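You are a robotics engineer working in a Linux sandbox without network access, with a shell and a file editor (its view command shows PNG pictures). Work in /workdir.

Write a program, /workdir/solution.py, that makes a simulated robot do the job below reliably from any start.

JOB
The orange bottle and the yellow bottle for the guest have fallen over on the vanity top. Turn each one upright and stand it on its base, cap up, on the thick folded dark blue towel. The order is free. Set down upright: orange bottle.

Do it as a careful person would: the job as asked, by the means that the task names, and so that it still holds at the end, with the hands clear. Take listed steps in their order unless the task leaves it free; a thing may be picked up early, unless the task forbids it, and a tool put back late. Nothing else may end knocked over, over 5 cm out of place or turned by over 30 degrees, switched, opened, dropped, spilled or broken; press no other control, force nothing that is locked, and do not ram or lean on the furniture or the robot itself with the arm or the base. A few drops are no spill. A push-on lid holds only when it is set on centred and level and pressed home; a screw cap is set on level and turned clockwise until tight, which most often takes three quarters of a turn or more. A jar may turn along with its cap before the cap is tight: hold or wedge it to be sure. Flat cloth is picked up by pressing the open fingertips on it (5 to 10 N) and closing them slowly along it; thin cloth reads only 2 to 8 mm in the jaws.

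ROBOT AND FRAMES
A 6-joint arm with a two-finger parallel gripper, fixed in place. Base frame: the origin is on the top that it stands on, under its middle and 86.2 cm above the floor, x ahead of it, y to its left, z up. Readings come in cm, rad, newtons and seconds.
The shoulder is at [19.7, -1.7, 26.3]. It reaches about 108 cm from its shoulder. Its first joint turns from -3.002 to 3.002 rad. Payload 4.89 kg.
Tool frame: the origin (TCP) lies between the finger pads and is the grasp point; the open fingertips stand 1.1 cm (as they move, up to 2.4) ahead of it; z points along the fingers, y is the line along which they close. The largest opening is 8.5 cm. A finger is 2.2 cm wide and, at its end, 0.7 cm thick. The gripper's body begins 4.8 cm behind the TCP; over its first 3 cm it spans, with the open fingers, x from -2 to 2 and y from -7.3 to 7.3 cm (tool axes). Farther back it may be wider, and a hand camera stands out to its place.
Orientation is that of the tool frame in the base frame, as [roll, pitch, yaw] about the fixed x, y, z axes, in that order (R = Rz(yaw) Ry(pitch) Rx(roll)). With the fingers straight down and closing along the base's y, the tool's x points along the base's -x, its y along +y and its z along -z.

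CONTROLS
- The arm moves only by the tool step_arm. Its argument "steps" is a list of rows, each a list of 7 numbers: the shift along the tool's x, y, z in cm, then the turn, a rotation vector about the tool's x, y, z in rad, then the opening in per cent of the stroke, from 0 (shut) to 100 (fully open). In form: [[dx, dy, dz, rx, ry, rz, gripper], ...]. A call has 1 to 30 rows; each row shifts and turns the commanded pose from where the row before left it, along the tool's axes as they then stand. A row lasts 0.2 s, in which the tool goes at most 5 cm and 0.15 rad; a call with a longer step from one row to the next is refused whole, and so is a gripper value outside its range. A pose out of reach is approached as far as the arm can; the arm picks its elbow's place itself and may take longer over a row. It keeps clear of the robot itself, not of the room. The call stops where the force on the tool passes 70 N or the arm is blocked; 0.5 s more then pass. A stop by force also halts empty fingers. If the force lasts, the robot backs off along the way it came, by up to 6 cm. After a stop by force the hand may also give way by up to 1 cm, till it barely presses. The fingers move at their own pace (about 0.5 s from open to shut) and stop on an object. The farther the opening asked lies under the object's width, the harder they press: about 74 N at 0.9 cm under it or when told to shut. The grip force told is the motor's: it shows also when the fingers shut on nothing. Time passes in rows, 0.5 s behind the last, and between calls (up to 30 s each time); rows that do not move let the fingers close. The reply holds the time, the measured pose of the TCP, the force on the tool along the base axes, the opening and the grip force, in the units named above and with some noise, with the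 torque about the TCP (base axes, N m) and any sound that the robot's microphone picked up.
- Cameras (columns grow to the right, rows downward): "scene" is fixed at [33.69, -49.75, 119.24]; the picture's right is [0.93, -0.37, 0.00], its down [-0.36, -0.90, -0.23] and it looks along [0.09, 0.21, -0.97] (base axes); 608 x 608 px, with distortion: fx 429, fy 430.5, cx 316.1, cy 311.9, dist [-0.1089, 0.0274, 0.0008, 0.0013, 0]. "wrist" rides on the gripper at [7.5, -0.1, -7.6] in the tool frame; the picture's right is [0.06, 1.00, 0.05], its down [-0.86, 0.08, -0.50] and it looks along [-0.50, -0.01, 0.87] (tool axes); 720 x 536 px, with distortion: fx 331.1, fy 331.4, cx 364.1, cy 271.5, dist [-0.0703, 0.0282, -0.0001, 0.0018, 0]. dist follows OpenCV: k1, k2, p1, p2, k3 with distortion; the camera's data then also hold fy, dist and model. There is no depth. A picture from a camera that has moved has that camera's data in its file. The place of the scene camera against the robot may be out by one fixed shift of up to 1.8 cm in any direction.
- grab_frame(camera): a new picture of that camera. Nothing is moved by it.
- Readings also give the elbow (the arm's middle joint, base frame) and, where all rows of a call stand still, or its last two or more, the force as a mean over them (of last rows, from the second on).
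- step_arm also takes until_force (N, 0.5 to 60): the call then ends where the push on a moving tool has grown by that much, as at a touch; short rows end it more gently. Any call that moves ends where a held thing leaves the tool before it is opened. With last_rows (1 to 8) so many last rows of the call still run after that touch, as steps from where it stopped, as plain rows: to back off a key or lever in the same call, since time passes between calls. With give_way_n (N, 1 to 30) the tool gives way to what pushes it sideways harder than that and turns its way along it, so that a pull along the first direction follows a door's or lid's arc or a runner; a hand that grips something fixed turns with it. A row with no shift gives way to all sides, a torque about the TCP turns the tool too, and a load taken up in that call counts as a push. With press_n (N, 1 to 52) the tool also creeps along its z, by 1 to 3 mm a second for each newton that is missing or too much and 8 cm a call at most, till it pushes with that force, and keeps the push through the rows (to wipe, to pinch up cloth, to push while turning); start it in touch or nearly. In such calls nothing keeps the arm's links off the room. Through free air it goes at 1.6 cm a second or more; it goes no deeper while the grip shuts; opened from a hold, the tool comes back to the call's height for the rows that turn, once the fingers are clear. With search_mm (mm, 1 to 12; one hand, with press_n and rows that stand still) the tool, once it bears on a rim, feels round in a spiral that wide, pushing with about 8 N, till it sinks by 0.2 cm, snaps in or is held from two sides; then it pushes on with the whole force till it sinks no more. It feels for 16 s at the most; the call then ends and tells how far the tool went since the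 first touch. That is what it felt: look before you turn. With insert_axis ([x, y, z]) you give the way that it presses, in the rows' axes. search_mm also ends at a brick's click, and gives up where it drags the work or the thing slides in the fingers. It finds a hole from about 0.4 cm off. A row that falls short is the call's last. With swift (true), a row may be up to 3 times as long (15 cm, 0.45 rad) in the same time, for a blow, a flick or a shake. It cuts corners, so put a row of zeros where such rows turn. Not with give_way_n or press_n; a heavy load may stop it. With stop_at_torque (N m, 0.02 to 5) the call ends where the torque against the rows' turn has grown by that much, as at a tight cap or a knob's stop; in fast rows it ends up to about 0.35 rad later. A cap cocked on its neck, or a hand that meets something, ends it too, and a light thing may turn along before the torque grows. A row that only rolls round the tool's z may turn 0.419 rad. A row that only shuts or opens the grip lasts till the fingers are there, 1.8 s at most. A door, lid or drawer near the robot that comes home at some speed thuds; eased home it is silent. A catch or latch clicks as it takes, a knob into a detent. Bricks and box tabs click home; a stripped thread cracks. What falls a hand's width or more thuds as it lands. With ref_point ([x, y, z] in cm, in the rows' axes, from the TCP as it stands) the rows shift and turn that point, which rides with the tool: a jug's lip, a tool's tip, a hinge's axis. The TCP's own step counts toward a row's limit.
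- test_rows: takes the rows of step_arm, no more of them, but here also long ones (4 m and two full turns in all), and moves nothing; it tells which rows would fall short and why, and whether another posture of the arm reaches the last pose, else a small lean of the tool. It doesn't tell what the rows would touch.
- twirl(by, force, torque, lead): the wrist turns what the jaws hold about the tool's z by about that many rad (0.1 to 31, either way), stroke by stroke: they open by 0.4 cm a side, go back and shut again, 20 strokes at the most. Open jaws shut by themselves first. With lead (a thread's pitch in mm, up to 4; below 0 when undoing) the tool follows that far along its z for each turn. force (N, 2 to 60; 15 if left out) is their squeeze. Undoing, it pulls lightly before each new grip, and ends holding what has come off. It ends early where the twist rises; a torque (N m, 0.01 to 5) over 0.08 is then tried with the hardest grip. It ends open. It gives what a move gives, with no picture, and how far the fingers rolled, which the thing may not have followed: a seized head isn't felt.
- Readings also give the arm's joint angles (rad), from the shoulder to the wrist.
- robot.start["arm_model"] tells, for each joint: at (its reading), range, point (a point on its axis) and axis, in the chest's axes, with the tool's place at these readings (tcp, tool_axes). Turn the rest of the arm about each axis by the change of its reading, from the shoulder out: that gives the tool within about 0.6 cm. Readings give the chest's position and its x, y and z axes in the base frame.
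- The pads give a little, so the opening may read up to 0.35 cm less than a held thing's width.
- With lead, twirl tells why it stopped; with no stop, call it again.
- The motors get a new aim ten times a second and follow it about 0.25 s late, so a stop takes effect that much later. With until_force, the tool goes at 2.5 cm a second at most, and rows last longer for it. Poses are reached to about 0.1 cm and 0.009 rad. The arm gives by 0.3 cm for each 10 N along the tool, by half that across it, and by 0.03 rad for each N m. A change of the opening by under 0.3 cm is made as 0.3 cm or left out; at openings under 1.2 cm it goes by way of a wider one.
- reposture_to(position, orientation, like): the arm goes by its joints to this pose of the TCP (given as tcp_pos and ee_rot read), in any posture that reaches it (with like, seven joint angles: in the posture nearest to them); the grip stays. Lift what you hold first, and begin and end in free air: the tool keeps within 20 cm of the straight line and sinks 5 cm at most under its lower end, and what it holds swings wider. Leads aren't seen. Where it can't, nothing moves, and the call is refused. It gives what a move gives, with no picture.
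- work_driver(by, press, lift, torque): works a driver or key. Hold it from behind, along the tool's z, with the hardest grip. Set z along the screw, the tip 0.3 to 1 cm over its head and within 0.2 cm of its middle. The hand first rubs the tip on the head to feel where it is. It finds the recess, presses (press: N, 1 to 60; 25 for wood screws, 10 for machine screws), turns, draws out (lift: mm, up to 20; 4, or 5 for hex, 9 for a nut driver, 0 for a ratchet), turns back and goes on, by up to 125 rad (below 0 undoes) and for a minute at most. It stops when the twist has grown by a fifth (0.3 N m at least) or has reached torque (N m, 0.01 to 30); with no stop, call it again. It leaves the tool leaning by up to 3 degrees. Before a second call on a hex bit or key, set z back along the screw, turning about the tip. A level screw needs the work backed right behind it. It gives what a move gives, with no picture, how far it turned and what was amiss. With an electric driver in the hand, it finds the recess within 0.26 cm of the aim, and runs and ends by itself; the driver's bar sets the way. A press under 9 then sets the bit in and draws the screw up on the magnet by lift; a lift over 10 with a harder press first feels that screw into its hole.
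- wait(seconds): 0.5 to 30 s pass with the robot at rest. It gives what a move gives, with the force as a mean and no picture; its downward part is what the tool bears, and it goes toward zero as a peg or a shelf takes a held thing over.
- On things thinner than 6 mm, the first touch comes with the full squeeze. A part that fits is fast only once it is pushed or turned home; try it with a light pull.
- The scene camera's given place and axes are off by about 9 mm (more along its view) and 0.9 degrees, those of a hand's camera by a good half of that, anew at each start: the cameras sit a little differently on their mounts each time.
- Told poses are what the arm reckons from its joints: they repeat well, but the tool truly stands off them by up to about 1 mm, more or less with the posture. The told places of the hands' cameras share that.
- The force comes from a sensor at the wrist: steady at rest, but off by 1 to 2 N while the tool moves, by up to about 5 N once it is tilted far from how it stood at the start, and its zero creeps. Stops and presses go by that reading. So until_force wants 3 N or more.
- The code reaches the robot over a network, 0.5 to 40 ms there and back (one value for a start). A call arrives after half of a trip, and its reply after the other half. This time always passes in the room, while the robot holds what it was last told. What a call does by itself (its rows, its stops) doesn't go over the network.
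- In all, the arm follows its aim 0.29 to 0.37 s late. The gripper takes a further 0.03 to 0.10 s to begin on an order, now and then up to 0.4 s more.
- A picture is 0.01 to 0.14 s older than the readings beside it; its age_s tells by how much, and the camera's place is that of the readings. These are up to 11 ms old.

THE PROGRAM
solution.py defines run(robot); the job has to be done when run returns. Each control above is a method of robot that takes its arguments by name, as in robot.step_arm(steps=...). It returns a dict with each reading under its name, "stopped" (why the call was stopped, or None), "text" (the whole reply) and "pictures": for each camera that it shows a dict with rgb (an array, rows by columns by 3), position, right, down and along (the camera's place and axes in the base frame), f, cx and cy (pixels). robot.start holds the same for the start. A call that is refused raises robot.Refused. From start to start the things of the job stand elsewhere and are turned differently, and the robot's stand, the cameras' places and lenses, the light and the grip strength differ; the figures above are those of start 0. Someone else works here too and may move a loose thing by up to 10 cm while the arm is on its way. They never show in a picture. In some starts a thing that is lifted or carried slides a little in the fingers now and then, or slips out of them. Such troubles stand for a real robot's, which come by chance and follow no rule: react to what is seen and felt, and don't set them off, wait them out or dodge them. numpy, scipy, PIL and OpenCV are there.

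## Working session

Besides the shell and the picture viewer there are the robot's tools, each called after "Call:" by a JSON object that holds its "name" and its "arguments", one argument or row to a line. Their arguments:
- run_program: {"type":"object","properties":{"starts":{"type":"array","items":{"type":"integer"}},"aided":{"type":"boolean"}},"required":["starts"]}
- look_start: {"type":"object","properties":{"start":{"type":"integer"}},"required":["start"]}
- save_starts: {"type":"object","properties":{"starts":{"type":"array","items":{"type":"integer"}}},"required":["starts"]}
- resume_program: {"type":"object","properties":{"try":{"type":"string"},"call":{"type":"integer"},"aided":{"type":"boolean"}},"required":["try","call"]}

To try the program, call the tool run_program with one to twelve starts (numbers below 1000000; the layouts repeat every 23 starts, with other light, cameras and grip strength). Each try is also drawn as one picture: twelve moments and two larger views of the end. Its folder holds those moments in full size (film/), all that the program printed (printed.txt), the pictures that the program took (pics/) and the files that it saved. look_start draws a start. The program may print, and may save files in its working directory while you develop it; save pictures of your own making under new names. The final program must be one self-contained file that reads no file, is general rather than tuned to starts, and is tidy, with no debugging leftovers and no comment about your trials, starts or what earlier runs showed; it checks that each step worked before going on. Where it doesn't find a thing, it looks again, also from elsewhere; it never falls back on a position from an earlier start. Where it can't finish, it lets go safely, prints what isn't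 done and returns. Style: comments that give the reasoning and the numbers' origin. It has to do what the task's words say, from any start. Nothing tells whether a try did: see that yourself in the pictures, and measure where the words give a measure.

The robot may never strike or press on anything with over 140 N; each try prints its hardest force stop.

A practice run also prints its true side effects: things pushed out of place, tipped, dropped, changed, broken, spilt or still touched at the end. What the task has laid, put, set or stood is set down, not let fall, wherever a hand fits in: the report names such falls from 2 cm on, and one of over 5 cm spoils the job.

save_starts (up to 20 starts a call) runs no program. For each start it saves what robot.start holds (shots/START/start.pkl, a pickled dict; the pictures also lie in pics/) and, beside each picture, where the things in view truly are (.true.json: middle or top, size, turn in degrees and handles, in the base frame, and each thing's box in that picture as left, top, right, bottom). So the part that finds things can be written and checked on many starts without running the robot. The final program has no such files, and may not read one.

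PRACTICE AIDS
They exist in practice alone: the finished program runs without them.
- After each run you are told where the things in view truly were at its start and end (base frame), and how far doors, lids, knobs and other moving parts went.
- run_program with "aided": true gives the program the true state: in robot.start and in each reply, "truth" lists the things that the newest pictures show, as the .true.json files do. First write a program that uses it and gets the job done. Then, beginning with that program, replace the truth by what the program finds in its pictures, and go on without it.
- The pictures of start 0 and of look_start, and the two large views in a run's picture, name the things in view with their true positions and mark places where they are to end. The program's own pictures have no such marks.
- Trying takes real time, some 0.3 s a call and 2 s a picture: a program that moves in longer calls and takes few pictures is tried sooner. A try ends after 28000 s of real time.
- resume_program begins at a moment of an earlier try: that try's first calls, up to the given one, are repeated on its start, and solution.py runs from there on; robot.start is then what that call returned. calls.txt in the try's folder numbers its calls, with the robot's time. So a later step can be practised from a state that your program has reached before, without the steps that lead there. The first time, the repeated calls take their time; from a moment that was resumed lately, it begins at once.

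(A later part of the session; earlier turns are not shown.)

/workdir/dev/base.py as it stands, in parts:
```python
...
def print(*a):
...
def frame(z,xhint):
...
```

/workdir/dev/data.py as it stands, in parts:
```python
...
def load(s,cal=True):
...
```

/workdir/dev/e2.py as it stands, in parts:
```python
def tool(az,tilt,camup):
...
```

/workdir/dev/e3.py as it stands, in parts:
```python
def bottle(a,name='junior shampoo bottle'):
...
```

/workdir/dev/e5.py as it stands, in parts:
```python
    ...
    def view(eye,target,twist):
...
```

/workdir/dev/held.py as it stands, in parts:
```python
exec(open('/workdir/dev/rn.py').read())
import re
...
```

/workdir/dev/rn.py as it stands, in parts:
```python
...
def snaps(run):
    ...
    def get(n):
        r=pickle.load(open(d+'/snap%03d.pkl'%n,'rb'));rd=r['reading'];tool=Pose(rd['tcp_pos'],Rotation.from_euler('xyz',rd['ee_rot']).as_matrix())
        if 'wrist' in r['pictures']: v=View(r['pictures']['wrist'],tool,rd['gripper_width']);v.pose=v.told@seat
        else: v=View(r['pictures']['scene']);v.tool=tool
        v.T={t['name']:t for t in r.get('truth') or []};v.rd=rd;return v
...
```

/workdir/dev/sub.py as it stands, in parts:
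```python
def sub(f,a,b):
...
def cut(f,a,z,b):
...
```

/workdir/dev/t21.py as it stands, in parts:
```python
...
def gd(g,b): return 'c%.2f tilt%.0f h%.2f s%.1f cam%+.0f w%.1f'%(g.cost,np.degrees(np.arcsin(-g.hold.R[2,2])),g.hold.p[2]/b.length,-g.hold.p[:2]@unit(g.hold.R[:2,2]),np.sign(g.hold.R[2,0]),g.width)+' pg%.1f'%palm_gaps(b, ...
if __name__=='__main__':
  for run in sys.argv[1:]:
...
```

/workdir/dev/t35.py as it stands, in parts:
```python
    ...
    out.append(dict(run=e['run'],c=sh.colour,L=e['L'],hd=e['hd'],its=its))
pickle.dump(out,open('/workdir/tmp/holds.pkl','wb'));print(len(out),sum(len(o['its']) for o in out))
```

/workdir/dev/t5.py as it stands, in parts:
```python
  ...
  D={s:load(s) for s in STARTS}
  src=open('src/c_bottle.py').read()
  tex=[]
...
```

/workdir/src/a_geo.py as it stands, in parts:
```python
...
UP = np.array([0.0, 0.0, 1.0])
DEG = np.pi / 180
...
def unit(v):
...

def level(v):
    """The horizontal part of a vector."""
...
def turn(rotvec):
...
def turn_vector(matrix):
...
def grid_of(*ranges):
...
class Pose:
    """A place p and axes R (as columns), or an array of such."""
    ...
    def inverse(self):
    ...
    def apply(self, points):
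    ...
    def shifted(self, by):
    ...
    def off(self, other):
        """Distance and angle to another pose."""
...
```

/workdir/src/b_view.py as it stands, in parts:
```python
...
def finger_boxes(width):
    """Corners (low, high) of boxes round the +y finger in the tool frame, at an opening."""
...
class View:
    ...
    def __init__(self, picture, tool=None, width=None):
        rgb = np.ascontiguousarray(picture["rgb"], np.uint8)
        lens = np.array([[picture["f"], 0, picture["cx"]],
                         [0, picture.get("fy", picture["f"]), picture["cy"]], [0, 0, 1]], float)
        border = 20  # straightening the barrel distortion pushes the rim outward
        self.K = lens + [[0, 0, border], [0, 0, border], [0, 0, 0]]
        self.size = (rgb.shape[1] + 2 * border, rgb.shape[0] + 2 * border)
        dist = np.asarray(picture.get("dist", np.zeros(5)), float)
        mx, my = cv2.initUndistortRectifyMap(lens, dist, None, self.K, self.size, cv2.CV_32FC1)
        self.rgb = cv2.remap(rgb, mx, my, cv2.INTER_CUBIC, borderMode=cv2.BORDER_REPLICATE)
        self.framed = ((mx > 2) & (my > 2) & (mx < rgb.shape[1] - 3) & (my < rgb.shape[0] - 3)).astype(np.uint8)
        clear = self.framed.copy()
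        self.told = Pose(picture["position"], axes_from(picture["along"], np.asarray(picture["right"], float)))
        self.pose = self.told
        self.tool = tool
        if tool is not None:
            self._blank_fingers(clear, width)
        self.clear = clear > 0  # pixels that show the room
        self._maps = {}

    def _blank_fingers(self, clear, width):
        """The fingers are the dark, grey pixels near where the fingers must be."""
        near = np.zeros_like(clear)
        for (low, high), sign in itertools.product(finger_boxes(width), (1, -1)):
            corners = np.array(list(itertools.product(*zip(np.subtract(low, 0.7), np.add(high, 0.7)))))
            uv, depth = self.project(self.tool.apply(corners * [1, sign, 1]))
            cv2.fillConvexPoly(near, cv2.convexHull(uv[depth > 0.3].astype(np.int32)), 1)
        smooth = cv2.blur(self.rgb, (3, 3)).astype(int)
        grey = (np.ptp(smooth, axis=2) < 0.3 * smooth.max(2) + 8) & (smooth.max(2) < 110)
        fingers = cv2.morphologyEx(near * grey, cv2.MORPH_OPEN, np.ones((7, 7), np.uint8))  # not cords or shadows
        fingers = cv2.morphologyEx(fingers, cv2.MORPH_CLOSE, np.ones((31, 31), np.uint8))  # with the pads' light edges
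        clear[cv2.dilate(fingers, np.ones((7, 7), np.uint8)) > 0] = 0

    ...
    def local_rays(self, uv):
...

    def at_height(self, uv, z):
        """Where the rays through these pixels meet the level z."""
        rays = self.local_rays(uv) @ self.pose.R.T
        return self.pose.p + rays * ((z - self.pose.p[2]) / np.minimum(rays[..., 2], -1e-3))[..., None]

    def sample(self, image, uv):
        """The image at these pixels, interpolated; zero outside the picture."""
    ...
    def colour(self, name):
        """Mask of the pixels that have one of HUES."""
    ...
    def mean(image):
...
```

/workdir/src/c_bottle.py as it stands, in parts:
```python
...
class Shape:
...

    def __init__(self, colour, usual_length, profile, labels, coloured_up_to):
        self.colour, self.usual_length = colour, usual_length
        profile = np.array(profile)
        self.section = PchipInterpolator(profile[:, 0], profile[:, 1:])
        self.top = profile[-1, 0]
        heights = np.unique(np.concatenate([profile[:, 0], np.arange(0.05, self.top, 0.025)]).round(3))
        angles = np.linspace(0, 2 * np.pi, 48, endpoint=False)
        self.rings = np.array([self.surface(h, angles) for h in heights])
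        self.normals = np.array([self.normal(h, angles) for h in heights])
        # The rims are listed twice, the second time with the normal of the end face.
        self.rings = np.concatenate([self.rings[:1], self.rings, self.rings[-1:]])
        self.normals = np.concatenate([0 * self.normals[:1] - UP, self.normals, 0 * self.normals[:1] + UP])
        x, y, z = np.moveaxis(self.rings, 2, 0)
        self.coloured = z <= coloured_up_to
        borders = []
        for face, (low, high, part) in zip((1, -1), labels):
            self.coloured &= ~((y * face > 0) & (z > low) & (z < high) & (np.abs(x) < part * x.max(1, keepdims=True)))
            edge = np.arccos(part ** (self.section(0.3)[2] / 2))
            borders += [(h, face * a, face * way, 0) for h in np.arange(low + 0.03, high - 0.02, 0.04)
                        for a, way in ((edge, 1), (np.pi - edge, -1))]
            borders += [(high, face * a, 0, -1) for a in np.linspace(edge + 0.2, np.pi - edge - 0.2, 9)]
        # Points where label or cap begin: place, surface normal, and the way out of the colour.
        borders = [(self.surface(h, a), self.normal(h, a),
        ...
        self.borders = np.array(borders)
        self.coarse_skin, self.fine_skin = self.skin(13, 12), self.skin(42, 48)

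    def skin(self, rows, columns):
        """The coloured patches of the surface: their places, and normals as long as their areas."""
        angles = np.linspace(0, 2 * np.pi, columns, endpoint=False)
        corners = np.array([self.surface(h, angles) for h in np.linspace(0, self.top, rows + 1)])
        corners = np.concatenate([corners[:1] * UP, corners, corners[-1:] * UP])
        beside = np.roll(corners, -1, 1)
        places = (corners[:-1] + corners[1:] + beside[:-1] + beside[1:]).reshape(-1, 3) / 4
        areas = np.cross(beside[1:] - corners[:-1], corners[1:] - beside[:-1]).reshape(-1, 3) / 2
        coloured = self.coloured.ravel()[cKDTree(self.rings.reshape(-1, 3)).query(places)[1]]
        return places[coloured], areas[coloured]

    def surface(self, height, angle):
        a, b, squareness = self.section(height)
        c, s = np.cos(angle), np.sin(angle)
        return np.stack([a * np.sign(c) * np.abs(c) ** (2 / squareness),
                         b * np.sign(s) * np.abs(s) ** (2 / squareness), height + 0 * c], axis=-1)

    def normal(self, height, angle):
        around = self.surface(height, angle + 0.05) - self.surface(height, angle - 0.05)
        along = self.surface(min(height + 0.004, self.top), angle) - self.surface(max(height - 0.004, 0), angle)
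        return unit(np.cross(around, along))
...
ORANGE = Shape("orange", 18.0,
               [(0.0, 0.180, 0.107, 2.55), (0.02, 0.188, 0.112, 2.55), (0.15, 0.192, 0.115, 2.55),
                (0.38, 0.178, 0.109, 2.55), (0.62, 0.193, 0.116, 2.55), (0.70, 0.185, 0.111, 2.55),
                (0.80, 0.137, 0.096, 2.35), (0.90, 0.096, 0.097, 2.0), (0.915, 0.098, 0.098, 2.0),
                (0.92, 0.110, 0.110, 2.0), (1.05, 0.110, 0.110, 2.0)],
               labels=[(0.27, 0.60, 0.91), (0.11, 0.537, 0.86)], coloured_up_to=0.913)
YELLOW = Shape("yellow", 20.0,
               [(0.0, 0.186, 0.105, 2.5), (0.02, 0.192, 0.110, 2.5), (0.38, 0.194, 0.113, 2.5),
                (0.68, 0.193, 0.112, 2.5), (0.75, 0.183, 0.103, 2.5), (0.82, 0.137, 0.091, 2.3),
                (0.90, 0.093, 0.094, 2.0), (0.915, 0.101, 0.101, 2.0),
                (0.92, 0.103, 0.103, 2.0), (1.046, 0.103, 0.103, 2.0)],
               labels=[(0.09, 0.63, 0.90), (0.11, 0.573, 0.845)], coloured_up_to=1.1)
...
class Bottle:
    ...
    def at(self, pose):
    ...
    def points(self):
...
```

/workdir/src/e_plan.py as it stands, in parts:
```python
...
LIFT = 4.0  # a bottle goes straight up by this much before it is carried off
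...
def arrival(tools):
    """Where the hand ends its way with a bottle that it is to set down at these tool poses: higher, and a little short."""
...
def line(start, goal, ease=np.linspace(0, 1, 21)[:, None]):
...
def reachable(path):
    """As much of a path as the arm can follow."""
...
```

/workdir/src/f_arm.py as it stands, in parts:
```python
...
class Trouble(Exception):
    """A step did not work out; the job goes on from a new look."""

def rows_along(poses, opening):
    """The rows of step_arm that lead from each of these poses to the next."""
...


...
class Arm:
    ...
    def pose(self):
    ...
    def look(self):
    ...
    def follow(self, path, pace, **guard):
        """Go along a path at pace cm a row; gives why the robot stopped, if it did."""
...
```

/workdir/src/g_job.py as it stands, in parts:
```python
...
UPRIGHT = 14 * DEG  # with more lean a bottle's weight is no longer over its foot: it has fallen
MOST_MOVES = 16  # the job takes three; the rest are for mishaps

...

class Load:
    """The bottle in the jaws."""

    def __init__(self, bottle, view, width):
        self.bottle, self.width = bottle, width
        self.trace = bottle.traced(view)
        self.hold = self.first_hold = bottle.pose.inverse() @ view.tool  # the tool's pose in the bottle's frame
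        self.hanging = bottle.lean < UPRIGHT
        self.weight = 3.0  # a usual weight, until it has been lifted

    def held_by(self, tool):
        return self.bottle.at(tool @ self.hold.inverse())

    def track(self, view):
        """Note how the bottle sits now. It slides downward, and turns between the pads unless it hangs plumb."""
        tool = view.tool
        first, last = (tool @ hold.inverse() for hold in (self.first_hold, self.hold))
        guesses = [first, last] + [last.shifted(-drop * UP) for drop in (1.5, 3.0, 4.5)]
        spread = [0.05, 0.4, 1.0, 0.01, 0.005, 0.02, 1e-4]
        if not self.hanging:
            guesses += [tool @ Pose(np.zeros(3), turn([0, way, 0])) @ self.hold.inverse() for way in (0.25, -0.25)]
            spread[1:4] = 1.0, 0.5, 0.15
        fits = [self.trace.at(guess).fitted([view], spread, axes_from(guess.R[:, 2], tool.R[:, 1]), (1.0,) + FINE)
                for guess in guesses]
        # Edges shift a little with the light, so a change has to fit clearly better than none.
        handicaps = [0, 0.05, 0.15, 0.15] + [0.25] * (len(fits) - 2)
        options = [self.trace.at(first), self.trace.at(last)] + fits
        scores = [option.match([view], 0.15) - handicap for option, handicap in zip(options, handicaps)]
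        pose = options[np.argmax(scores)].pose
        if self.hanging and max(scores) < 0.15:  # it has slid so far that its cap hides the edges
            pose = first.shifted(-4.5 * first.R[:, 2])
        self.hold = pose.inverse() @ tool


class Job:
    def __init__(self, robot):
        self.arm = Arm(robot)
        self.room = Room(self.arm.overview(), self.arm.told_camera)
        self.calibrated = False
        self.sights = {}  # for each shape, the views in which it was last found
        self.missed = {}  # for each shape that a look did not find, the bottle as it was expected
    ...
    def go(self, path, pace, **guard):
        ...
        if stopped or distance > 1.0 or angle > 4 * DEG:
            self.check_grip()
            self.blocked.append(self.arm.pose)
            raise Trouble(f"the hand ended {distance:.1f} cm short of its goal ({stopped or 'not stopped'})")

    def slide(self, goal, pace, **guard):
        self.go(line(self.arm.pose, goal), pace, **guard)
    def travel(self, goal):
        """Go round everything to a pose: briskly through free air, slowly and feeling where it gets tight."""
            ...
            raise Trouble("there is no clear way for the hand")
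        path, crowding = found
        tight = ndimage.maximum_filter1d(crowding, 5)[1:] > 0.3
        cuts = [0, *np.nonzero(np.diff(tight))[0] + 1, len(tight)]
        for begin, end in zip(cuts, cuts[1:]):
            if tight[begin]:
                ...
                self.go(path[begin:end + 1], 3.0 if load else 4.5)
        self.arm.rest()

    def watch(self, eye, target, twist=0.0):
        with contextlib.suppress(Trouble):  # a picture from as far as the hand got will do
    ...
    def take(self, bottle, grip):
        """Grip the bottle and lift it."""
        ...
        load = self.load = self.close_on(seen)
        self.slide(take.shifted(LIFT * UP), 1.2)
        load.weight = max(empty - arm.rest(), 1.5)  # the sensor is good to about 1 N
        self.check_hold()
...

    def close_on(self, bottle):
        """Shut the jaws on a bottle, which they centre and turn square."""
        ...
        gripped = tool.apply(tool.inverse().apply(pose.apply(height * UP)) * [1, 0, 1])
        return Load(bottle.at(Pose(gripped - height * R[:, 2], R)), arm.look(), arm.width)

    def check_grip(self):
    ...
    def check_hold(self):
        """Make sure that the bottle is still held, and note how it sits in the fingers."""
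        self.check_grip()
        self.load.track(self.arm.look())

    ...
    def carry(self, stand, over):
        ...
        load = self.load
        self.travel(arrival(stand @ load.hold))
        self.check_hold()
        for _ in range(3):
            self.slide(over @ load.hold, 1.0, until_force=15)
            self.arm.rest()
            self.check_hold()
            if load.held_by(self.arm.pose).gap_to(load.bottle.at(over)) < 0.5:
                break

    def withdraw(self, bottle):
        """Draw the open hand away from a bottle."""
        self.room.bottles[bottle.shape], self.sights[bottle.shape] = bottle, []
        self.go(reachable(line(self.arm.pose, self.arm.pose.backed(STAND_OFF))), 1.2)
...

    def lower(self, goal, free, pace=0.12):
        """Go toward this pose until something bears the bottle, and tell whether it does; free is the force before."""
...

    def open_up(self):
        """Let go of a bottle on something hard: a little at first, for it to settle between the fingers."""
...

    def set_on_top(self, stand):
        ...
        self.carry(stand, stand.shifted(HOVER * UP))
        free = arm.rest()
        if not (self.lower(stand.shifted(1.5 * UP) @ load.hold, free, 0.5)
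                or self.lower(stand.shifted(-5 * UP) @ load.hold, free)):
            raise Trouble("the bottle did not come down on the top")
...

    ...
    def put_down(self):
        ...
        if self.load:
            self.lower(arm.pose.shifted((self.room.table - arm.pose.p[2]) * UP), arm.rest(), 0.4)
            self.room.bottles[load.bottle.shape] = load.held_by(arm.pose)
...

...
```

```bash
cd /workdir && cat > dev/t36.py <<'E'
exec(open('/workdir/dev/rn.py').read())
CELL=0.005;LOW=np.array([-.21,-.13,-.02])
def solid(sh):
    cells=grid_of(np.arange(-.21,.21,CELL),np.arange(-.13,.13,CELL),np.arange(-.02,1.08,CELL))
    x,y,z=np.moveaxis(cells,-1,0);a,b,n=np.moveaxis(sh.section(np.clip(z,0,sh.top)),-1,0)
    ins=(np.abs(x/a)**n+np.abs(y/b)**n<1)&(z>0)&(z<sh.top)
    out=np.zeros(ins.shape,np.int8)
    out[ins]=1+sh.coloured.ravel()[cKDTree(sh.rings.reshape(-1,3)).query(cells[ins])[1]]
    return out
SOL={s:solid(s) for s in(ORANGE,YELLOW)}
def rays(view,width,n=900):
    rng=np.random.default_rng(0)
    g=grid_of(np.arange(130,630,18),np.arange(20,560,18)).reshape(-1,2);uv=g+rng.uniform(0,18,g.shape)
    uv=uv[view.sample(view.framed,uv)>.99]
    cam=view.tool.inverse()@view.pose
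    pts=cam.apply(unit(view.local_rays(uv))[:,None]*np.geomspace(2,20,48)[:,None])
    f=pts*1;f[...,1]=np.abs(f[...,1])
    blocked=np.any([((f>np.subtract(lo,[.2,0,.2]))&(f<np.add(hi,.2))).all(-1) for lo,hi in finger_boxes(width)],0)
    pts[np.cumsum(blocked,1)>0]=99
    return uv,pts.astype(np.float32)
def holds(h0,par):
    d=unit(level(h0.R[:,2]))
    return Pose(h0.p+par[:,:1]*UP+par[:,1:2]*d,h0.R@turn(par[:,2:]*[0,1,0]))
def render(sh,L,H,pts):
    S=SOL[sh];out=[]
    for k in range(len(H)):
        idx=(pts@(H.R[k].T/L/CELL).astype(np.float32)+((H.p[k]/L-LOW)/CELL+.5).astype(np.float32)).astype(np.int32)
        c=S.ravel()[np.ravel_multi_index(np.moveaxis(idx,-1,0),S.shape,mode='clip')]
        out.append(c[np.arange(len(c)),(c>0).argmax(1)]==2)
    return np.array(out)
def parof(h0,h):
    return np.array([h.p[2]-h0.p[2],(h.p-h0.p)@unit(level(h0.R[:,2])),turn_vector(h0.R.T@h.R)[1]])
if __name__=='__main__':
  D=pickle.load(open('/workdir/tmp/holds.pkl','rb'));part=int(sys.argv[1]);res=[]
  for e in D[part::2]:
    get,_=snaps(e['run']);sh=ORANGE if e['c']=='orange' else YELLOW;L=e['L'];prev=None
    for i,(k,p,R) in enumerate(e['its']):
        v=get(k);h=Pose(p,R).inverse()@v.tool
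        if i==0:
            h0=h;lying=R[2,2]<.8
        tr=parof(h0,h)
        if i>2 and np.abs((tr-prev)*[1,1,10]).max()<.3: continue
        prev=tr
        uv,pts=rays(v,v.rd['gripper_width']);O=v.sample(v.colour(sh.colour),uv)>.5
        G=grid_of(np.arange(-1,1.02*L-h0.p[2],1.0),[-1.5,-.75,0,.75,1.5],np.arange(-24,25,8)*DEG).reshape(-1,3)
        x=(render(sh,L,holds(h0,G),pts)!=O).sum(1)
        rng=np.random.default_rng(0)
        for s in(.5,.25):
            b=G[np.argsort(x)[:8]];N=np.repeat(b,12,0)+rng.normal(0,s,(96,3))*[1,.75,8*DEG]
            G=np.concatenate([G,N]);x=np.concatenate([x,(render(sh,L,holds(h0,N),pts)!=O).sum(1)])
        xt=(render(sh,L,holds(h0,np.array([tr,[0,0,0]])),pts)!=O).sum(1)
        res.append(dict(run=e['run'],k=k,i=i,c=e['c'],hd=e['hd'],lying=lying,tr=tr,G=G,x=x,xt=xt,n=O.sum(),w=v.rd['gripper_width'],lean=np.arccos(R[2,2])))
  pickle.dump(res,open('/workdir/tmp/t36_%d.pkl'%part,'wb'))
E
export OMP_NUM_THREADS=1 OPENBLAS_NUM_THREADS=1; time (python dev/t36.py 0 & python dev/t36.py 1; wait)
cat > dev/t37.py <<'E'
import pickle,numpy as np
np.set_printoptions(precision=1,suppress=True,linewidth=170)
R=sum((pickle.load(open('/workdir/tmp/t36_%d.pkl'%k,'rb')) for k in(0,1)),[]);S=[1,1,57.3]
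print(len(R))
still=[r for r in R if np.abs(r['tr']*[1,1,10]).max()<.4]
for c in('orange','yellow'):
  for ly in(0,1):
    for cam in'+-':
      g=[r for r in still if r['c']==c and r['lying']==ly and r['hd'][-2]==cam]
      if g:
        er=np.array([(r['G'][r['x'].argmin()]-r['tr'])*S for r in g]);gain=[r['xt'][1]-r['x'].min() for r in g]
        print(c,ly,cam,len(g),'err med',np.median(er,0),'p90',np.percentile(abs(er),90,0),'gain',np.percentile(gain,[50,90,100]),'xor',np.percentile([r['xt'][1] for r in g],[50,90,100]))
for r in sorted(R,key=lambda r:(r['c'],r['lying'])):
    if np.abs(r['tr']*[1,1,10]).max()>1: print(r['run'][1:].replace('start',''),r['k'],r['c'][0],int(r['lying']),r['hd'][-2],r['tr']*S,r['G'][r['x'].argmin()]*S,r['xt'],r['x'].min())
E
python dev/t37.py
```

```text
387
orange 0 + 75 err med [-0.3  0.1 -0.9] p90 [ 1.2  1.3 13.1] gain [ 3.  7. 14.] xor [15.  23.6 32. ]
orange 1 + 118 err med [-0.1  0.3  2. ] p90 [ 0.4  0.9 10.4] gain [12.  29.3 95. ] xor [ 39.  62. 237.]
orange 1 - 11 err med [-0.2  0.7  2.2] p90 [ 0.3  1.5 10.2] gain [11. 23. 25.] xor [41. 58. 63.]
yellow 0 + 57 err med [-0.1 -0.1 -0.4] p90 [0.4 0.9 8.5] gain [ 9. 13. 29.] xor [31.  45.2 61. ]
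yellow 0 - 48 err med [-0.   0.3 -5.1] p90 [0.6 0.8 8.7] gain [13.  20.3 29. ] xor [35. 46. 52.]
yellow 1 + 7 err med [-0.1  0.1  0.5] p90 [0.2 0.8 7.9] gain [3. 8. 8.] xor [29.  31.4 32. ]
yellow 1 - 9 err med [-0.5 -0.2 -0.4] p90 [ 0.8  1.4 28.6] gain [13.  20.6 23. ] xor [42.  62.4 64. ]
32_2 32 o 0 + [ 2.6 -0.1  1.8] [ -0.1   0.1 -10.3] [26 46] 24
33_13 36 o 0 + [ 4.   0.1 -0.4] [5. 0. 8.] [ 0 77] 0
33_13 37 o 0 + [ 4.1  0.1 -0.5] [ 4.  0. -8.] [ 0 75] 0
33_13 38 o 0 + [ 4.1  0.8 -3.5] [ -1.   0. -24.] [ 0 83] 0
33_13 39 o 0 + [4.3 1.5 0.2] [ -1.   0. -24.] [ 0 81] 0
33_13 42 o 0 + [6.4 1.7 7.3] [ -1.   0. -24.] [ 0 81] 0
34_0 39 o 0 + [ 2.6 -0.9  1. ] [  3.1  -1.5 -15.2] [21 43] 18
34_0 40 o 0 + [ 3.1 -0.8  1.1] [ 4.9 -1.9 26.5] [17 45] 16
34_0 42 o 0 + [ 3.1 -0.9  5. ] [ 3.1 -0.8  2.6] [17 41] 16
34_6 48 o 0 + [ 3.3 -0.  -0.2] [ -0.7  -0.6 -22.9] [ 6 79] 6
34_6 122 o 0 + [ 3.1  0.6 -1.8] [ -1.   -1.5 -16. ] [0 0] 0
34_6 136 o 0 + [ 3.7 -0.5 -0.6] [ -1.   -1.5 -16. ] [7 0] 0
30_9 32 o 0 + [ 3.8  0.  -0.4] [ 7.5 -0.1 -0.9] [23 72] 7
30_9 33 o 0 + [ 3.8  0.  -0.6] [ 6.6 -0.7 12.1] [ 9 58] 8
34_6 55 o 0 + [ 2.3 -0.   0.1] [  1.3  -0.9 -20.4] [12 73] 9
34_6 129 o 0 + [ 1.6 -0.   0.3] [ -1.   -1.5 -16. ] [0 0] 0
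29_1 14 o 1 + [ 0.  -2.8  0.6] [-0. -2.  4.] [ 40 132] 34
32_13 14 o 1 + [ 0.  -2.1 -0.2] [-0.1 -1.7 -0.4] [ 30 100] 21
34_7 76 o 1 + [ 7.8  2.3 -1.2] [ -1.   -1.5 -16. ] [ 0 45] 0
34_7 78 o 1 + [8.4 2.5 0.5] [ -1.   -1.5 -16. ] [ 0 46] 0
30_8 25 o 1 - [-0.5 -0.9 -6.3] [ -1.   -0.9 -15.2] [34 66] 22
30_8 26 o 1 - [-0.7 -1.  -8.5] [ -0.9  -1.  -14.6] [32 69] 23
30_9 20 o 1 + [-0.1 -1.7  0.1] [-0.2 -1.6  0.9] [ 37 132] 32
32_12 21 o 1 + [-0.1  0.5 21.3] [-0.2  0.8 25.3] [34 74] 29
33_13 14 o 1 + [-0.1 -3.5 -0.3] [-0.6 -1.3 17.8] [ 19 121] 29
34_0 14 o 1 + [ 0.1 -2.9  0.6] [-0.6 -1.2 16.3] [ 25 109] 26
34_1 19 o 1 + [ 1.   1.3 -2. ] [1.  1.7 0.6] [ 59 185] 44
34_13 14 o 1 + [ 0.2 -3.7 -0.4] [-0.5 -1.6 12.7] [ 24 134] 36
34_13 29 o 1 + [9.7 1.3 0. ] [10.1  1.5 26.6] [  0 275] 0
34_13 32 o 1 + [9.4 1.3 1.3] [ 8.   1.5 -8. ] [  1 276] 0
34_6 69 o 1 + [-0.  -2.3  2.4] [-0.3 -1.8  8.1] [ 25 316] 23
34_7 45 o 1 + [-0.2 -0.   5.8] [-0.6  0.3  6.4] [53 95] 35
34_7 48 o 1 + [-0.2 -0.1  7.3] [-0.4  0.1  7.7] [44 80] 34
32_13 33 y 0 - [ 2.5 -0.6  0.1] [ 2.4 -0.7 -9.1] [39 47] 22
32_13 47 y 0 - [2.  0.  0.6] [ 1.7 -0.4 -9.3] [37 50] 21
33_0 67 y 0 + [ 3. -0. -0.] [ 2.7  0.1 -1.4] [45 96] 34
33_0 70 y 0 + [5.9 0.1 4.3] [ 5.3  0.3 -7.3] [ 34 129] 26
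33_7 108 y 0 + [ 3.8 -0.2  0.6] [  3.7  -1.  -22.6] [ 32 139] 28
34_13 39 y 0 - [ 3.4 -0.2  0.2] [ 2.7  0.2 -1.5] [37 53] 23
34_9 42 y 0 - [1.1 1.2 4.3] [0.9 1.5 2.7] [56 94] 28
32_13 40 y 0 - [ 3.3 -0.9  0.3] [ 3.3 -0.6  1.1] [27 41] 20
33_7 52 y 0 + [ 1.5 -0.   0.6] [ 1.2 -0.1 -0.4] [22 57] 13
33_7 53 y 0 + [ 1.6 -0.1 -0.2] [1.2 0.1 0.8] [17 51] 7
34_6 37 y 0 - [1.3 0.6 1.8] [ 1.5  0.8 -3. ] [43 66] 18
34_7 86 y 0 + [  1.    0.8 -16.3] [  0.7   0.8 -16.9] [ 12 187] 4
33_11 38 y 1 - [ 0.   0.4 17.6] [-0.2  0.7 17.7] [33 64] 37
33_11 39 y 1 - [ 0.1  0.4 19.4] [-0.   0.7 19.7] [30 57] 26
real	1m22.427s
user	2m37.835s
sys	0m0.559s
```

```bash
cd /workdir && cat > dev/t38.py <<'E'
src=open('/workdir/dev/t36.py').read().split("if __name__")[0];exec(src)
D=pickle.load(open('/workdir/tmp/holds.pkl','rb'));part=int(sys.argv[1]);res=[]
for e in D[part::2]:
    if len(e['its'])<2: continue
    get,_=snaps(e['run']);sh=ORANGE if e['c']=='orange' else YELLOW;L=e['L'];w0=None;its=[];Ps=[]
    for i,(k,p,R) in enumerate(e['its']):
        v=get(k);h=Pose(p,R).inverse()@v.tool;w=v.rd['gripper_width']
        if i==0:
            h0=h;lying=R[2,2]<.8
            G=grid_of(np.arange(-1,1.02*L-h0.p[2],.5),np.arange(-3.5 if lying else -1.5,2.6 if lying else 1.6,.5),np.arange(-24,25,4 if lying else 3)*DEG).reshape(-1,3)
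        if w0 is None or abs(w-w0)>.5:
            uv,pts=rays(v,w);w0=w;Ps.append(np.packbits(render(sh,L,holds(h0,G),pts),axis=1))
        O=v.sample(v.colour(sh.colour),uv)>.5
        its.append(dict(k=k,tr=parof(h0,h),O=O,P=len(Ps)-1,w=w,lean=np.arccos(R[2,2]),h=h.p[2]/L,clear=v.sample(v.clear.view(np.uint8),uv)>.5,down=h0.R@v.tool.R.T@-UP))
    res.append(dict(run=e['run'],c=e['c'],hd=e['hd'],L=L,lying=lying,G=G,Ps=Ps,its=its,h0=(h0.p,h0.R)))
pickle.dump(res,open('/workdir/tmp/t38_%d.pkl'%part,'wb'))
E
export OMP_NUM_THREADS=1 OPENBLAS_NUM_THREADS=1; time (python dev/t38.py 0 & python dev/t38.py 1; wait)
cat > dev/t39.py <<'E'
import pickle,numpy as np,itertools,sys
np.set_printoptions(precision=1,suppress=True,linewidth=170)
R=sum((pickle.load(open('/workdir/tmp/t38_%d.pkl'%k,'rb')) for k in(0,1)),[]);S=np.array([1,1,57.2958])
for e in R:
    n=len(e['its'][0]['O']);Ps=[np.unpackbits(P,axis=1)[:,:n].astype(bool) for P in e['Ps']];z=np.abs(e['G']).sum(1).argmin()
    ok=Ps[0][z]==e['its'][0]['O']
    for it in e['its']:
        X=Ps[it['P']]!=it['O'];it['xa']=X[:,ok].sum(1);it['xb']=X[:,~ok].sum(1)
    e['G']=e['G']*S
def run(e,wb,pr,c0):
    cur=np.zeros(3);out=[]
    for it in e['its'][1:]:
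        d=np.abs(e['G']-cur);c=it['xa']+wb*it['xb']+d@pr+c0*(d.sum(1)>.01)+4*np.maximum(cur[0]-e['G'][:,0],0)
        cur=e['G'][c.argmin()];out.append(cur)
    return np.array(out),np.array([it['tr']*S for it in e['its'][1:]])
def loss(e,*a):
    o,t=run(e,*a);er=o-t;return np.minimum(((er/[2,1,4])**2).sum(1),9)[:4].mean()
if __name__=='__main__':
  for ly in(0,1):
    g=[e for e in R if e['lying']==ly]
    res=sorted((np.mean([loss(e,wb,np.array(pr),c0) for e in g]),wb,pr,c0) for wb in(0,.3,.6) for pr in itertools.product((.3,1,2),(1,2,4,8),(.15,.3,.6,1.2,2.4)) for c0 in(0,3))
    print(ly,len(g),'none %.2f'%np.mean([loss(e,0,np.ones(3),999) for e in g]),[('%.2f'%r[0],*r[1:]) for r in res[:5]])
    _,wb,pr,c0=res[0]
    for e in g:
        o,t=run(e,wb,np.array(pr),c0);k=(((o-t)/[2,1,4])**2).sum(1)
        if k.max()>1.2: j=k.argmax();print(e['run'][1:].replace('start',''),e['its'][j+1]['k'],e['c'][0],e['hd'][4:6],e['hd'][-2],t[j],o[j],'dw %.2f'%(e['its'][j+1]['w']-e['its'][0]['w']))
E
python dev/t39.py
```

```text
0 74 none 0.79 [('0.29', 0.3, (1, 1, 2.4), 3), ('0.29', 0.3, (1, 2, 2.4), 3), ('0.29', 0.3, (1, 1, 1.2), 3), ('0.29', 0.3, (1, 2, 1.2), 3), ('0.29', 0.3, (1, 2, 2.4), 0)]
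33_13 43 o 9. + [6.4 1.8 7.3] [4.5 0.5 0. ] dw 0.42
34_0 42 o 9. + [ 3.1 -0.9  5. ] [ 3. -1.  0.] dw -0.40
34_6 122 o 45 + [ 3.1  0.6 -1.8] [0. 0. 0.] dw -0.21
34_6 136 o 44 + [ 3.7 -0.5 -0.6] [0. 0. 0.] dw -0.33
34_9 42 y 19 - [1.1 1.2 4.3] [1.  1.5 0. ] dw -0.06
30_9 34 o 25 + [ 3.8  0.  -0.2] [ 7.  -0.5  0. ] dw -0.03
34_7 89 y 24 + [  0.9   0.8 -16.8] [ 1.   1.5 -9. ] dw -0.39
1 60 none 1.41 [('0.32', 0.3, (0.3, 1, 0.6), 3), ('0.32', 0.3, (1, 2, 0.6), 3), ('0.32', 0.3, (0.3, 2, 0.6), 3), ('0.33', 0.3, (0.3, 4, 0.6), 3), ('0.33', 0.3, (1, 4, 0.6), 3)]
34_6 26 o 20 + [ 0.1 -0.2  2. ] [-0.5  0.5  8. ] dw 0.00
34_7 78 o 39 + [8.4 2.5 0.5] [0. 1. 0.] dw -2.37
29_8 16 o 41 - [-0.2 -0.9 -3.4] [-0.5  0.   0. ] dw -0.07
30_3 20 o 10 + [-0.1 -0.3 -0.3] [-0.5  0.5  8. ] dw -0.06
30_8 26 o 39 - [-0.7 -1.  -8.5] [-0.5 -0.5  0. ] dw -0.13
34_7 67 o 29 - [-0.1  0.1 -5.3] [0. 0. 0.] dw -0.06
34_8 28 o 40 + [-0.2 -0.9  4.2] [ 0.  -1.5  0. ] dw -0.12
34_9 34 o 29 + [-0.3  0.   0.5] [ 0.  -0.5 -4. ] dw -0.03
real	2m18.461s
user	4m31.911s
sys	0m0.709s
```

```bash
cd /workdir && cat > dev/t40.py <<'E'
exec(open('/workdir/dev/t36.py').read().split("if __name__")[0])
exec(open('/workdir/dev/t39.py').read().split("def run")[0])
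def widths(sh,L,H):
    pad=grid_of([-1,0,1],[0],[-1.6,-.8,0,.8,1.6]).reshape(-1,3)
    p=H.apply(pad)/L;k=np.abs(H.R[0,:2,1]).argmax()
    s=sh.section(np.clip(p[...,2],0,sh.top))
    return (2*L*s[...,k]*np.maximum(1-np.abs(p[...,1-k]/s[...,1-k])**s[...,2],0)**(1/s[...,2])).max(1)
for e in R:
    sh=ORANGE if e['c']=='orange' else YELLOW;h0=Pose(*e['h0'])
    w=widths(sh,e['L'],holds(h0,np.array([it['tr'] for it in e['its']])));m=np.array([it['w'] for it in e['its']])
    e['dw']=widths(sh,e['L'],holds(h0,e['G']/S))-w[0]
    w-=w[0];m-=m[0];j=np.abs(w-m).argmax()
    if len(sys.argv)>1 and max(abs(w).max(),abs(m).max())>.14: print('%s%d h%.2f %.2f/%.2f'%(e['c'][0],e['lying'],e['its'][j]['h'],m[j],w[j]),end=' | ')
def run(e,wb,pr,c0,cw):
    cur=np.zeros(3);out=[]
    for it in e['its'][1:]:
        d=np.abs(e['G']-cur);c=it['xa']+wb*it['xb']+d@pr+c0*(d.sum(1)>.01)+4*np.maximum(cur[0]-e['G'][:,0],0)+cw*np.maximum(np.abs(e['dw']-it['w']+e['its'][0]['w'])-.05,0)
        cur=e['G'][c.argmin()];out.append(cur)
    return np.array(out),np.array([it['tr']*S for it in e['its'][1:]])
def loss(e,*a):
    o,t=run(e,*a);er=o-t;return np.minimum(((er/[2,1,4])**2).sum(1),9)[:4].mean()
print()
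for ly in(0,1):
    g=[e for e in R if e['lying']==ly]
    res=sorted((np.mean([loss(e,.3,np.array(pr),c0,cw) for e in g]),cw,pr,c0) for cw in(0,10,20,40) for pr in itertools.product((.5,1),(1,2,4),(.6,.9,1.2,2)) for c0 in(0,3))
    print(ly,[('%.2f'%r[0],*r[1:]) for r in res[:5]])
    _,cw,pr,c0=res[0]
    for e in g:
        o,t=run(e,.3,np.array(pr),c0,cw);k=(((o-t)/[2,1,4])**2).sum(1)
        if k.max()>1.2: j=k.argmax();print(e['run'][1:].replace('start',''),e['its'][j+1]['k'],e['c'][0],e['hd'][4:6],e['hd'][-2],t[j],o[j],'dw %.2f'%(e['its'][j+1]['w']-e['its'][0]['w']))
E
python dev/t40.py 1
```

```text
y0 h0.86 -0.20/-0.62 | y0 h0.83 -0.11/-0.47 | o0 h0.85 -0.40/-0.68 | o1 h0.42 -0.14/-0.01 | y0 h0.83 -0.21/-0.61 | o0 h1.02 0.42/-0.73 | y0 h0.88 -0.25/-0.35 | o0 h0.85 -0.40/-0.64 | y0 h0.69 -0.34/-0.00 | y0 h0.86 -0.20/-0.58 | o0 h0.84 -0.40/-0.72 | o0 h0.84 -0.21/-0.25 | o0 h0.87 -0.33/-0.55 | o1 h0.90 -2.34/-2.38 | y1 h0.45 -0.16/0.01 | o1 h0.48 -0.07/-0.15 | o1 h0.40 -0.13/-0.17 | o1 h0.42 -0.12/-0.14 | o0 h0.80 -0.03/-0.29 | y0 h0.90 -0.28/-0.39 | y0 h0.68 -0.35/-0.00 | o1 h0.48 -0.42/-0.62 | y0 h0.79 -0.03/-0.28 | y0 h0.77 0.00/-0.17 | o1 h0.42 -0.16/-0.18 | y0 h0.68 -0.27/-0.00 | o1 h0.43 -0.48/-0.97 | o0 h0.79 -0.20/-0.38 | o1 h0.42 -0.35/-0.49 | y0 h0.72 -0.39/-0.01 | o1 h0.48 -0.07/-0.15 | 
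0 [('0.24', 40, (0.5, 1, 2), 3), ('0.24', 40, (0.5, 1, 1.2), 3), ('0.24', 40, (1, 1, 2), 3), ('0.25', 40, (1, 1, 1.2), 3), ('0.25', 40, (0.5, 4, 1.2), 3)]
33_0 70 y 0. + [5.9 0.1 4.3] [5.  0.5 0. ] dw -0.21
33_13 43 o 9. + [6.4 1.8 7.3] [4.5 0.5 0. ] dw 0.42
34_0 42 o 9. + [ 3.1 -0.9  5. ] [ 2.  -0.5  0. ] dw -0.40
34_9 42 y 19 - [1.1 1.2 4.3] [1.  1.5 0. ] dw -0.06
30_9 34 o 25 + [ 3.8  0.  -0.2] [ 7.  -0.5  0. ] dw -0.03
34_7 89 y 24 + [  0.9   0.8 -16.8] [ 1.   1.5 -9. ] dw -0.39
1 [('0.27', 10, (0.5, 1, 0.6), 3), ('0.27', 10, (1, 1, 0.6), 3), ('0.27', 20, (0.5, 1, 0.6), 3), ('0.27', 20, (1, 1, 0.6), 3), ('0.27', 40, (0.5, 1, 0.6), 3)]
34_6 26 o 20 + [ 0.1 -0.2  2. ] [-0.5  0.5  8. ] dw 0.00
34_7 78 o 39 + [8.4 2.5 0.5] [8.5 1.  0. ] dw -2.37
29_8 16 o 41 - [-0.2 -0.9 -3.4] [-0.5  0.   0. ] dw -0.07
30_3 20 o 10 + [-0.1 -0.3 -0.3] [-0.5  0.5  8. ] dw -0.06
30_8 26 o 39 - [-0.7 -1.  -8.5] [-0.5 -0.5  0. ] dw -0.13
34_7 67 o 29 - [-0.1  0.1 -5.3] [0. 0. 0.] dw -0.06
34_8 28 o 40 + [-0.2 -0.9  4.2] [ 0.  -1.5  0. ] dw -0.12
34_9 34 o 29 + [-0.3  0.   0.5] [ 0.  -0.5 -4. ] dw -0.03
```

```bash
cd /workdir && cp -r src tmp/src_before_035 && python - <<'E'
exec(open('/workdir/dev/sub.py').read())
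sub('b_view.py','''        self.tool = tool
        if tool is not None:
            self._blank_fingers(clear, width)''','''        self.tool, self.width = tool, width
        if tool is not None:
            self._blank_fingers(clear)''')
sub('b_view.py','def _blank_fingers(self, clear, width):','def _blank_fingers(self, clear):')
sub('b_view.py','itertools.product(finger_boxes(width), (1, -1))','itertools.product(finger_boxes(self.width), (1, -1))')
sub('c_bottle.py','''        self.coarse_skin, self.fine_skin = self.skin(13, 12), self.skin(42, 48)
''','''        self.coarse_skin, self.fine_skin = self.skin(13, 12), self.skin(42, 48)
        cells = grid_of(*[np.arange(low, high, self.CELL) for low, high in zip(*self.BOX)])
        filled = np.abs(cells[..., 1]) < self.depth(cells, 1)
        self.cells = filled.astype(np.int8)  # 0 outside, 1 under label or white cap, 2 under the colour
        self.cells[filled] += self.coloured_near(cells[filled])

    def coloured_near(self, points):
        return self.coloured.ravel()[cKDTree(self.rings.reshape(-1, 3)).query(points)[1]]

    def depth(self, points, k):
        """Half the bottle's extent along its axis k (0 or 1) on the lines through these points."""
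        heights = np.clip(points[..., 2], 0, self.top)
        *halves, squareness = np.moveaxis(self.section(heights), -1, 0)
        rest = np.maximum(1 - np.abs(points[..., 1 - k] / halves[1 - k]) ** squareness, 0)
        return halves[k] * rest ** (1 / squareness) * (heights == points[..., 2])

    def meets_colour(self, rays):
        """For rows of points along rays, whether the first that is in the bottle is under its colour."""
        index = np.moveaxis((rays - self.BOX[0]) / self.CELL + 0.5, -1, 0).astype(int)
        kinds = self.cells.ravel()[np.ravel_multi_index(index, self.cells.shape, mode="clip")]
        return kinds[np.arange(len(kinds)), (kinds > 0).argmax(1)] == 2
''')
sub('c_bottle.py','''        coloured = self.coloured.ravel()[cKDTree(self.rings.reshape(-1, 3)).query(places)[1]]
''','''        coloured = self.coloured_near(places)
''')
sub('c_bottle.py','''    def __init__(self, colour, usual_length, profile''','''    BOX, CELL = np.array([(-0.21, -0.13, -0.02), (0.21, 0.13, 1.08)]), 0.005  # a box round it, cut into cells

    def __init__(self, colour, usual_length, profile''')
s=open('src/g_job.py').read()
a=s.index('class Load:');b=s.index('class Job:')
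s=s[:a]+'''class Load:
    """The bottle in the jaws. It may slide along or across itself there, and turn between the pads."""

    def __init__(self, bottle, view):
        self.bottle, self.width = bottle, view.width
        self.plumb = bottle.lean < UPRIGHT  # whether it has hung upright all the time, with nothing to turn it
        self.weight = 3.0  # a usual weight, until it has been lifted
        first, length = bottle.pose.inverse() @ view.tool, bottle.length
        self.slips = grid_of(np.arange(-1, length - first.p[2], 0.5), np.arange(-1.5 if self.plumb else -3.5, 2.1, 0.5),
                             np.arange(-24, 25, 4) * DEG).reshape(-1, 3)
        along, across, turned = self.slips.T[..., None]
        self.holds = Pose(first.p + along * UP + across * unit(level(first.R[:, 2])), first.R @ turn(turned * [0, 1, 0]))
        self.now = np.abs(self.slips).sum(1).argmin()

        # For each of these holds: the jaws' opening, and which pixels would have the bottle's colour.
        pad = self.holds.apply(grid_of([-1, 0, 1], [0], np.linspace(-1.6, 1.6, 5)).reshape(-1, 3))
        widths = 2 * length * bottle.shape.depth(pad / length, np.abs(first.R[:2, 1]).argmax()).max(1)
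        self.widths = widths - widths[self.now] + view.width
        self.pixels, rays = view.rays_into_jaws()
        self.looks = np.array([bottle.shape.meets_colour(hold.apply(rays) / length) for hold in self.holds])
        self.trust = np.where(self.looks[self.now] == self.coloured_in(view), 1.0, 0.3)  # less where the model errs

    @property
    def hold(self):
        """The tool's pose in the bottle's frame."""
        return self.holds[self.now]

    def held_by(self, tool):
        return self.bottle.at(tool @ self.hold.inverse())

    def coloured_in(self, view):
        return view.sample(view.colour(self.bottle.shape.colour), self.pixels) > 0.5

    def track(self, view):
        """Take the hold that best explains picture and opening; a change has to explain the more, the larger it is."""
        costs = (self.looks != self.coloured_in(view)) @ self.trust
        costs += 25 * np.maximum(np.abs(self.widths - view.width) - 0.05, 0)
        change = self.slips - self.slips[self.now]
        costs += 3 * change.any(1) + np.abs(change) @ [0.7, 1.0, 80 if self.plumb else 35]
        self.now = np.argmin(costs + 4 * np.maximum(-change[:, 0], 0))  # it hardly ever slides up


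'''+s[b:]
open('src/g_job.py','w').write(s)
sub('g_job.py','arm.look(), arm.width)','arm.look())')
sub('g_job.py','MOST_MOVES = 16','MOST_MOVES = 40')
sub('f_arm.py','''def rows_along(''','''class Slid(Trouble):
    """The robot stopped because the bottle moved in the fingers, which still hold it."""


def rows_along(''')
sub('g_job.py','''            self.check_grip()
            self.blocked.append(self.arm.pose)
''','''            self.check_grip()
            if self.load and "left the tool" in str(stopped):
                raise Slid("the bottle slid in the fingers")
            self.blocked.append(self.arm.pose)
''')
sub('g_job.py','''        path, crowding = found
''','''        path, crowding = found
        if load:
            self.load.plumb &= max(self.load.held_by(tool).lean for tool in path) < UPRIGHT
''')
cut('g_job.py','''        self.slide(take.shifted(LIFT * UP), 1.2)
''','''    def close_on(''','''        with contextlib.suppress(Slid):
            self.slide(take.shifted(LIFT * UP), 1.2)
        load.weight = max(empty - arm.rest(), 1.5)  # the sensor is good to about 1 N
        self.check_hold()
        if not load.plumb and load.slips[load.now, 1] < -1.2:  # a hold by the very fingertips would not last
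            self.lower(take.shifted(-UP))
            self.open_up()
            raise Trouble(f"the {bottle.shape.colour} bottle slid in the fingers and was put back")

''')
cut('g_job.py','''        self.travel(arrival(stand @ load.hold))
''','''            self.arm.rest()
            self.check_hold()
            if load.held_by''','''        for _ in range(3):
            with contextlib.suppress(Slid):
                self.travel(arrival(stand @ load.hold))
            self.check_hold()
            if self.arm.pose.off(arrival(stand @ load.hold))[0] < 4.5:
                break
        for _ in range(3):
            with contextlib.suppress(Slid):
                self.slide(over @ load.hold, 1.0, until_force=15)
''')
cut('g_job.py','''    def lower(''','''    def open_up(''','''    def lower(self, goal, pace=0.12):
        """Go toward this pose until something bears the bottle, and tell whether it does."""
        for _ in range(4):  # a jolt can stop the hand too, so a stop counts only if it comes again at once
            before = self.arm.pose
            stopped = self.arm.follow(reachable(line(before, goal)), pace, until_force=self.load.weight + 3)
            self.check_grip()
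            if not stopped or self.arm.pose.off(before)[0] < 0.4:
                break
        return bool(stopped)

''')
sub('g_job.py','''        free = arm.rest()
        if not (self.lower(stand.shifted(1.5 * UP) @ load.hold, free, 0.5)
                or self.lower(stand.shifted(-5 * UP) @ load.hold, free)):''','''        if not (self.lower(stand.shifted(1.5 * UP) @ load.hold, 0.5) or self.lower(stand.shifted(-5 * UP) @ load.hold)):''')
sub('g_job.py',' * UP), arm.rest(), 0.4)',' * UP), 0.4)')
sub('b_view.py','''    def at_height(''','''    def rays_into_jaws(self):
        """Pixels strewn over the picture's middle, and points along their rays in the tool frame.

        Points behind a finger are put far away.
        """
        uv = grid_of(np.arange(-250, 250, 18) + self.K[0, 2], np.arange(0, self.size[1], 18)).reshape(-1, 2)
        uv += np.random.default_rng(0).uniform(0, 18, uv.shape)
        uv = uv[self.sample(self.framed, uv) > 0.99]
        rays = (self.tool.inverse() @ self.pose).apply(unit(self.local_rays(uv))[:, None] * np.geomspace(2, 20, 48)[:, None])
        mirrored = np.where([False, True, False], np.abs(rays), rays)
        for low, high in finger_boxes(self.width):
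            within = ((mirrored > np.subtract(low, [0.2, 0, 0.2])) & (mirrored < np.add(high, 0.2))).all(-1)
            rays[within.cumsum(1) > 0] = 99
        return uv, rays

    def at_height(''')
E
cat dev/sub.py; grep -n "at_height" src/*.py; sed -n '/def take/,/def close_on/p;/def carry/,/def withdraw/p' src/g_job.py | tail -42
```

```text
def sub(f,a,b):
    f='/workdir/'+f;s=open(f).read(); assert s.count(a)==1,(f,s.count(a),a); open(f,'w').write(s.replace(a,b,1))
def cut(f,a,z,b):
    "replace from the start of a up to (not including) z"
    f='/workdir/'+f;s=open(f).read(); i=s.index(a); j=s.index(z,i) if z else len(s); open(f,'w').write(s[:i]+b+s[j:])
src/b_view.py:69:    def at_height(self, uv, z):
src/b_view.py:229:        points = view.at_height(np.column_stack([u, v]) * 2 + 0.5, image[v, u])
    def take(self, bottle, grip):
        """Grip the bottle and lift it."""
        arm = self.arm
        self.travel(grip.take.backed(STAND_OFF))
        seen = self.confirm(bottle)
        change = seen.pose @ bottle.pose.inverse()
        place = change.apply(grip.take.p)
        place[2] = max(place[2], min(grip.take.p[2] - 0.2, self.room.table + 3))
        take = Pose(place, turn(UP * turn_vector(change.R)) @ grip.take.R)
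        before = take.backed(STAND_OFF - 1)
        self.go(Pose.join([line(arm.pose, before), line(before, take)]), 0.5, until_force=7)
        empty = arm.rest()
        load = self.load = self.close_on(seen)
        self.slide(take.shifted(LIFT * UP), 1.2)
        load.weight = max(empty - arm.rest(), 1.5)  # the sensor is good to about 1 N
        self.check_hold()
        # A hold that has given so much would not last. But only the flat top is safe to put a bottle back on.
        perched = load.hanging and seen.pose.p[2] > self.room.table + 1.5
        if load.hold.off(load.first_hold)[0] > (2.0 if load.hanging else 1.2) and not perched:
            self.lower(take.shifted(-UP), arm.rest())
            self.open_up()
            raise Trouble(f"the {bottle.shape.colour} bottle slid in the fingers and was put back")

    def close_on(self, bottle):
    def carry(self, stand, over):
        """Bring the held bottle to a pose over the one in which it is to stand, however it slides in the fingers."""
        load = self.load
        self.travel(arrival(stand @ load.hold))
        self.check_hold()
        for _ in range(3):
            self.slide(over @ load.hold, 1.0, until_force=15)
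            self.arm.rest()
            self.check_hold()
            if load.held_by(self.arm.pose).gap_to(load.bottle.at(over)) < 0.5:
                break

    def withdraw(self, bottle):Traceback (most recent call last):
  File "<stdin>", line 2, in <module>
  File "<string>", line 2, in sub
FileNotFoundError: [Errno 2] No such file or directory: '/workdir/b_view.py'
```

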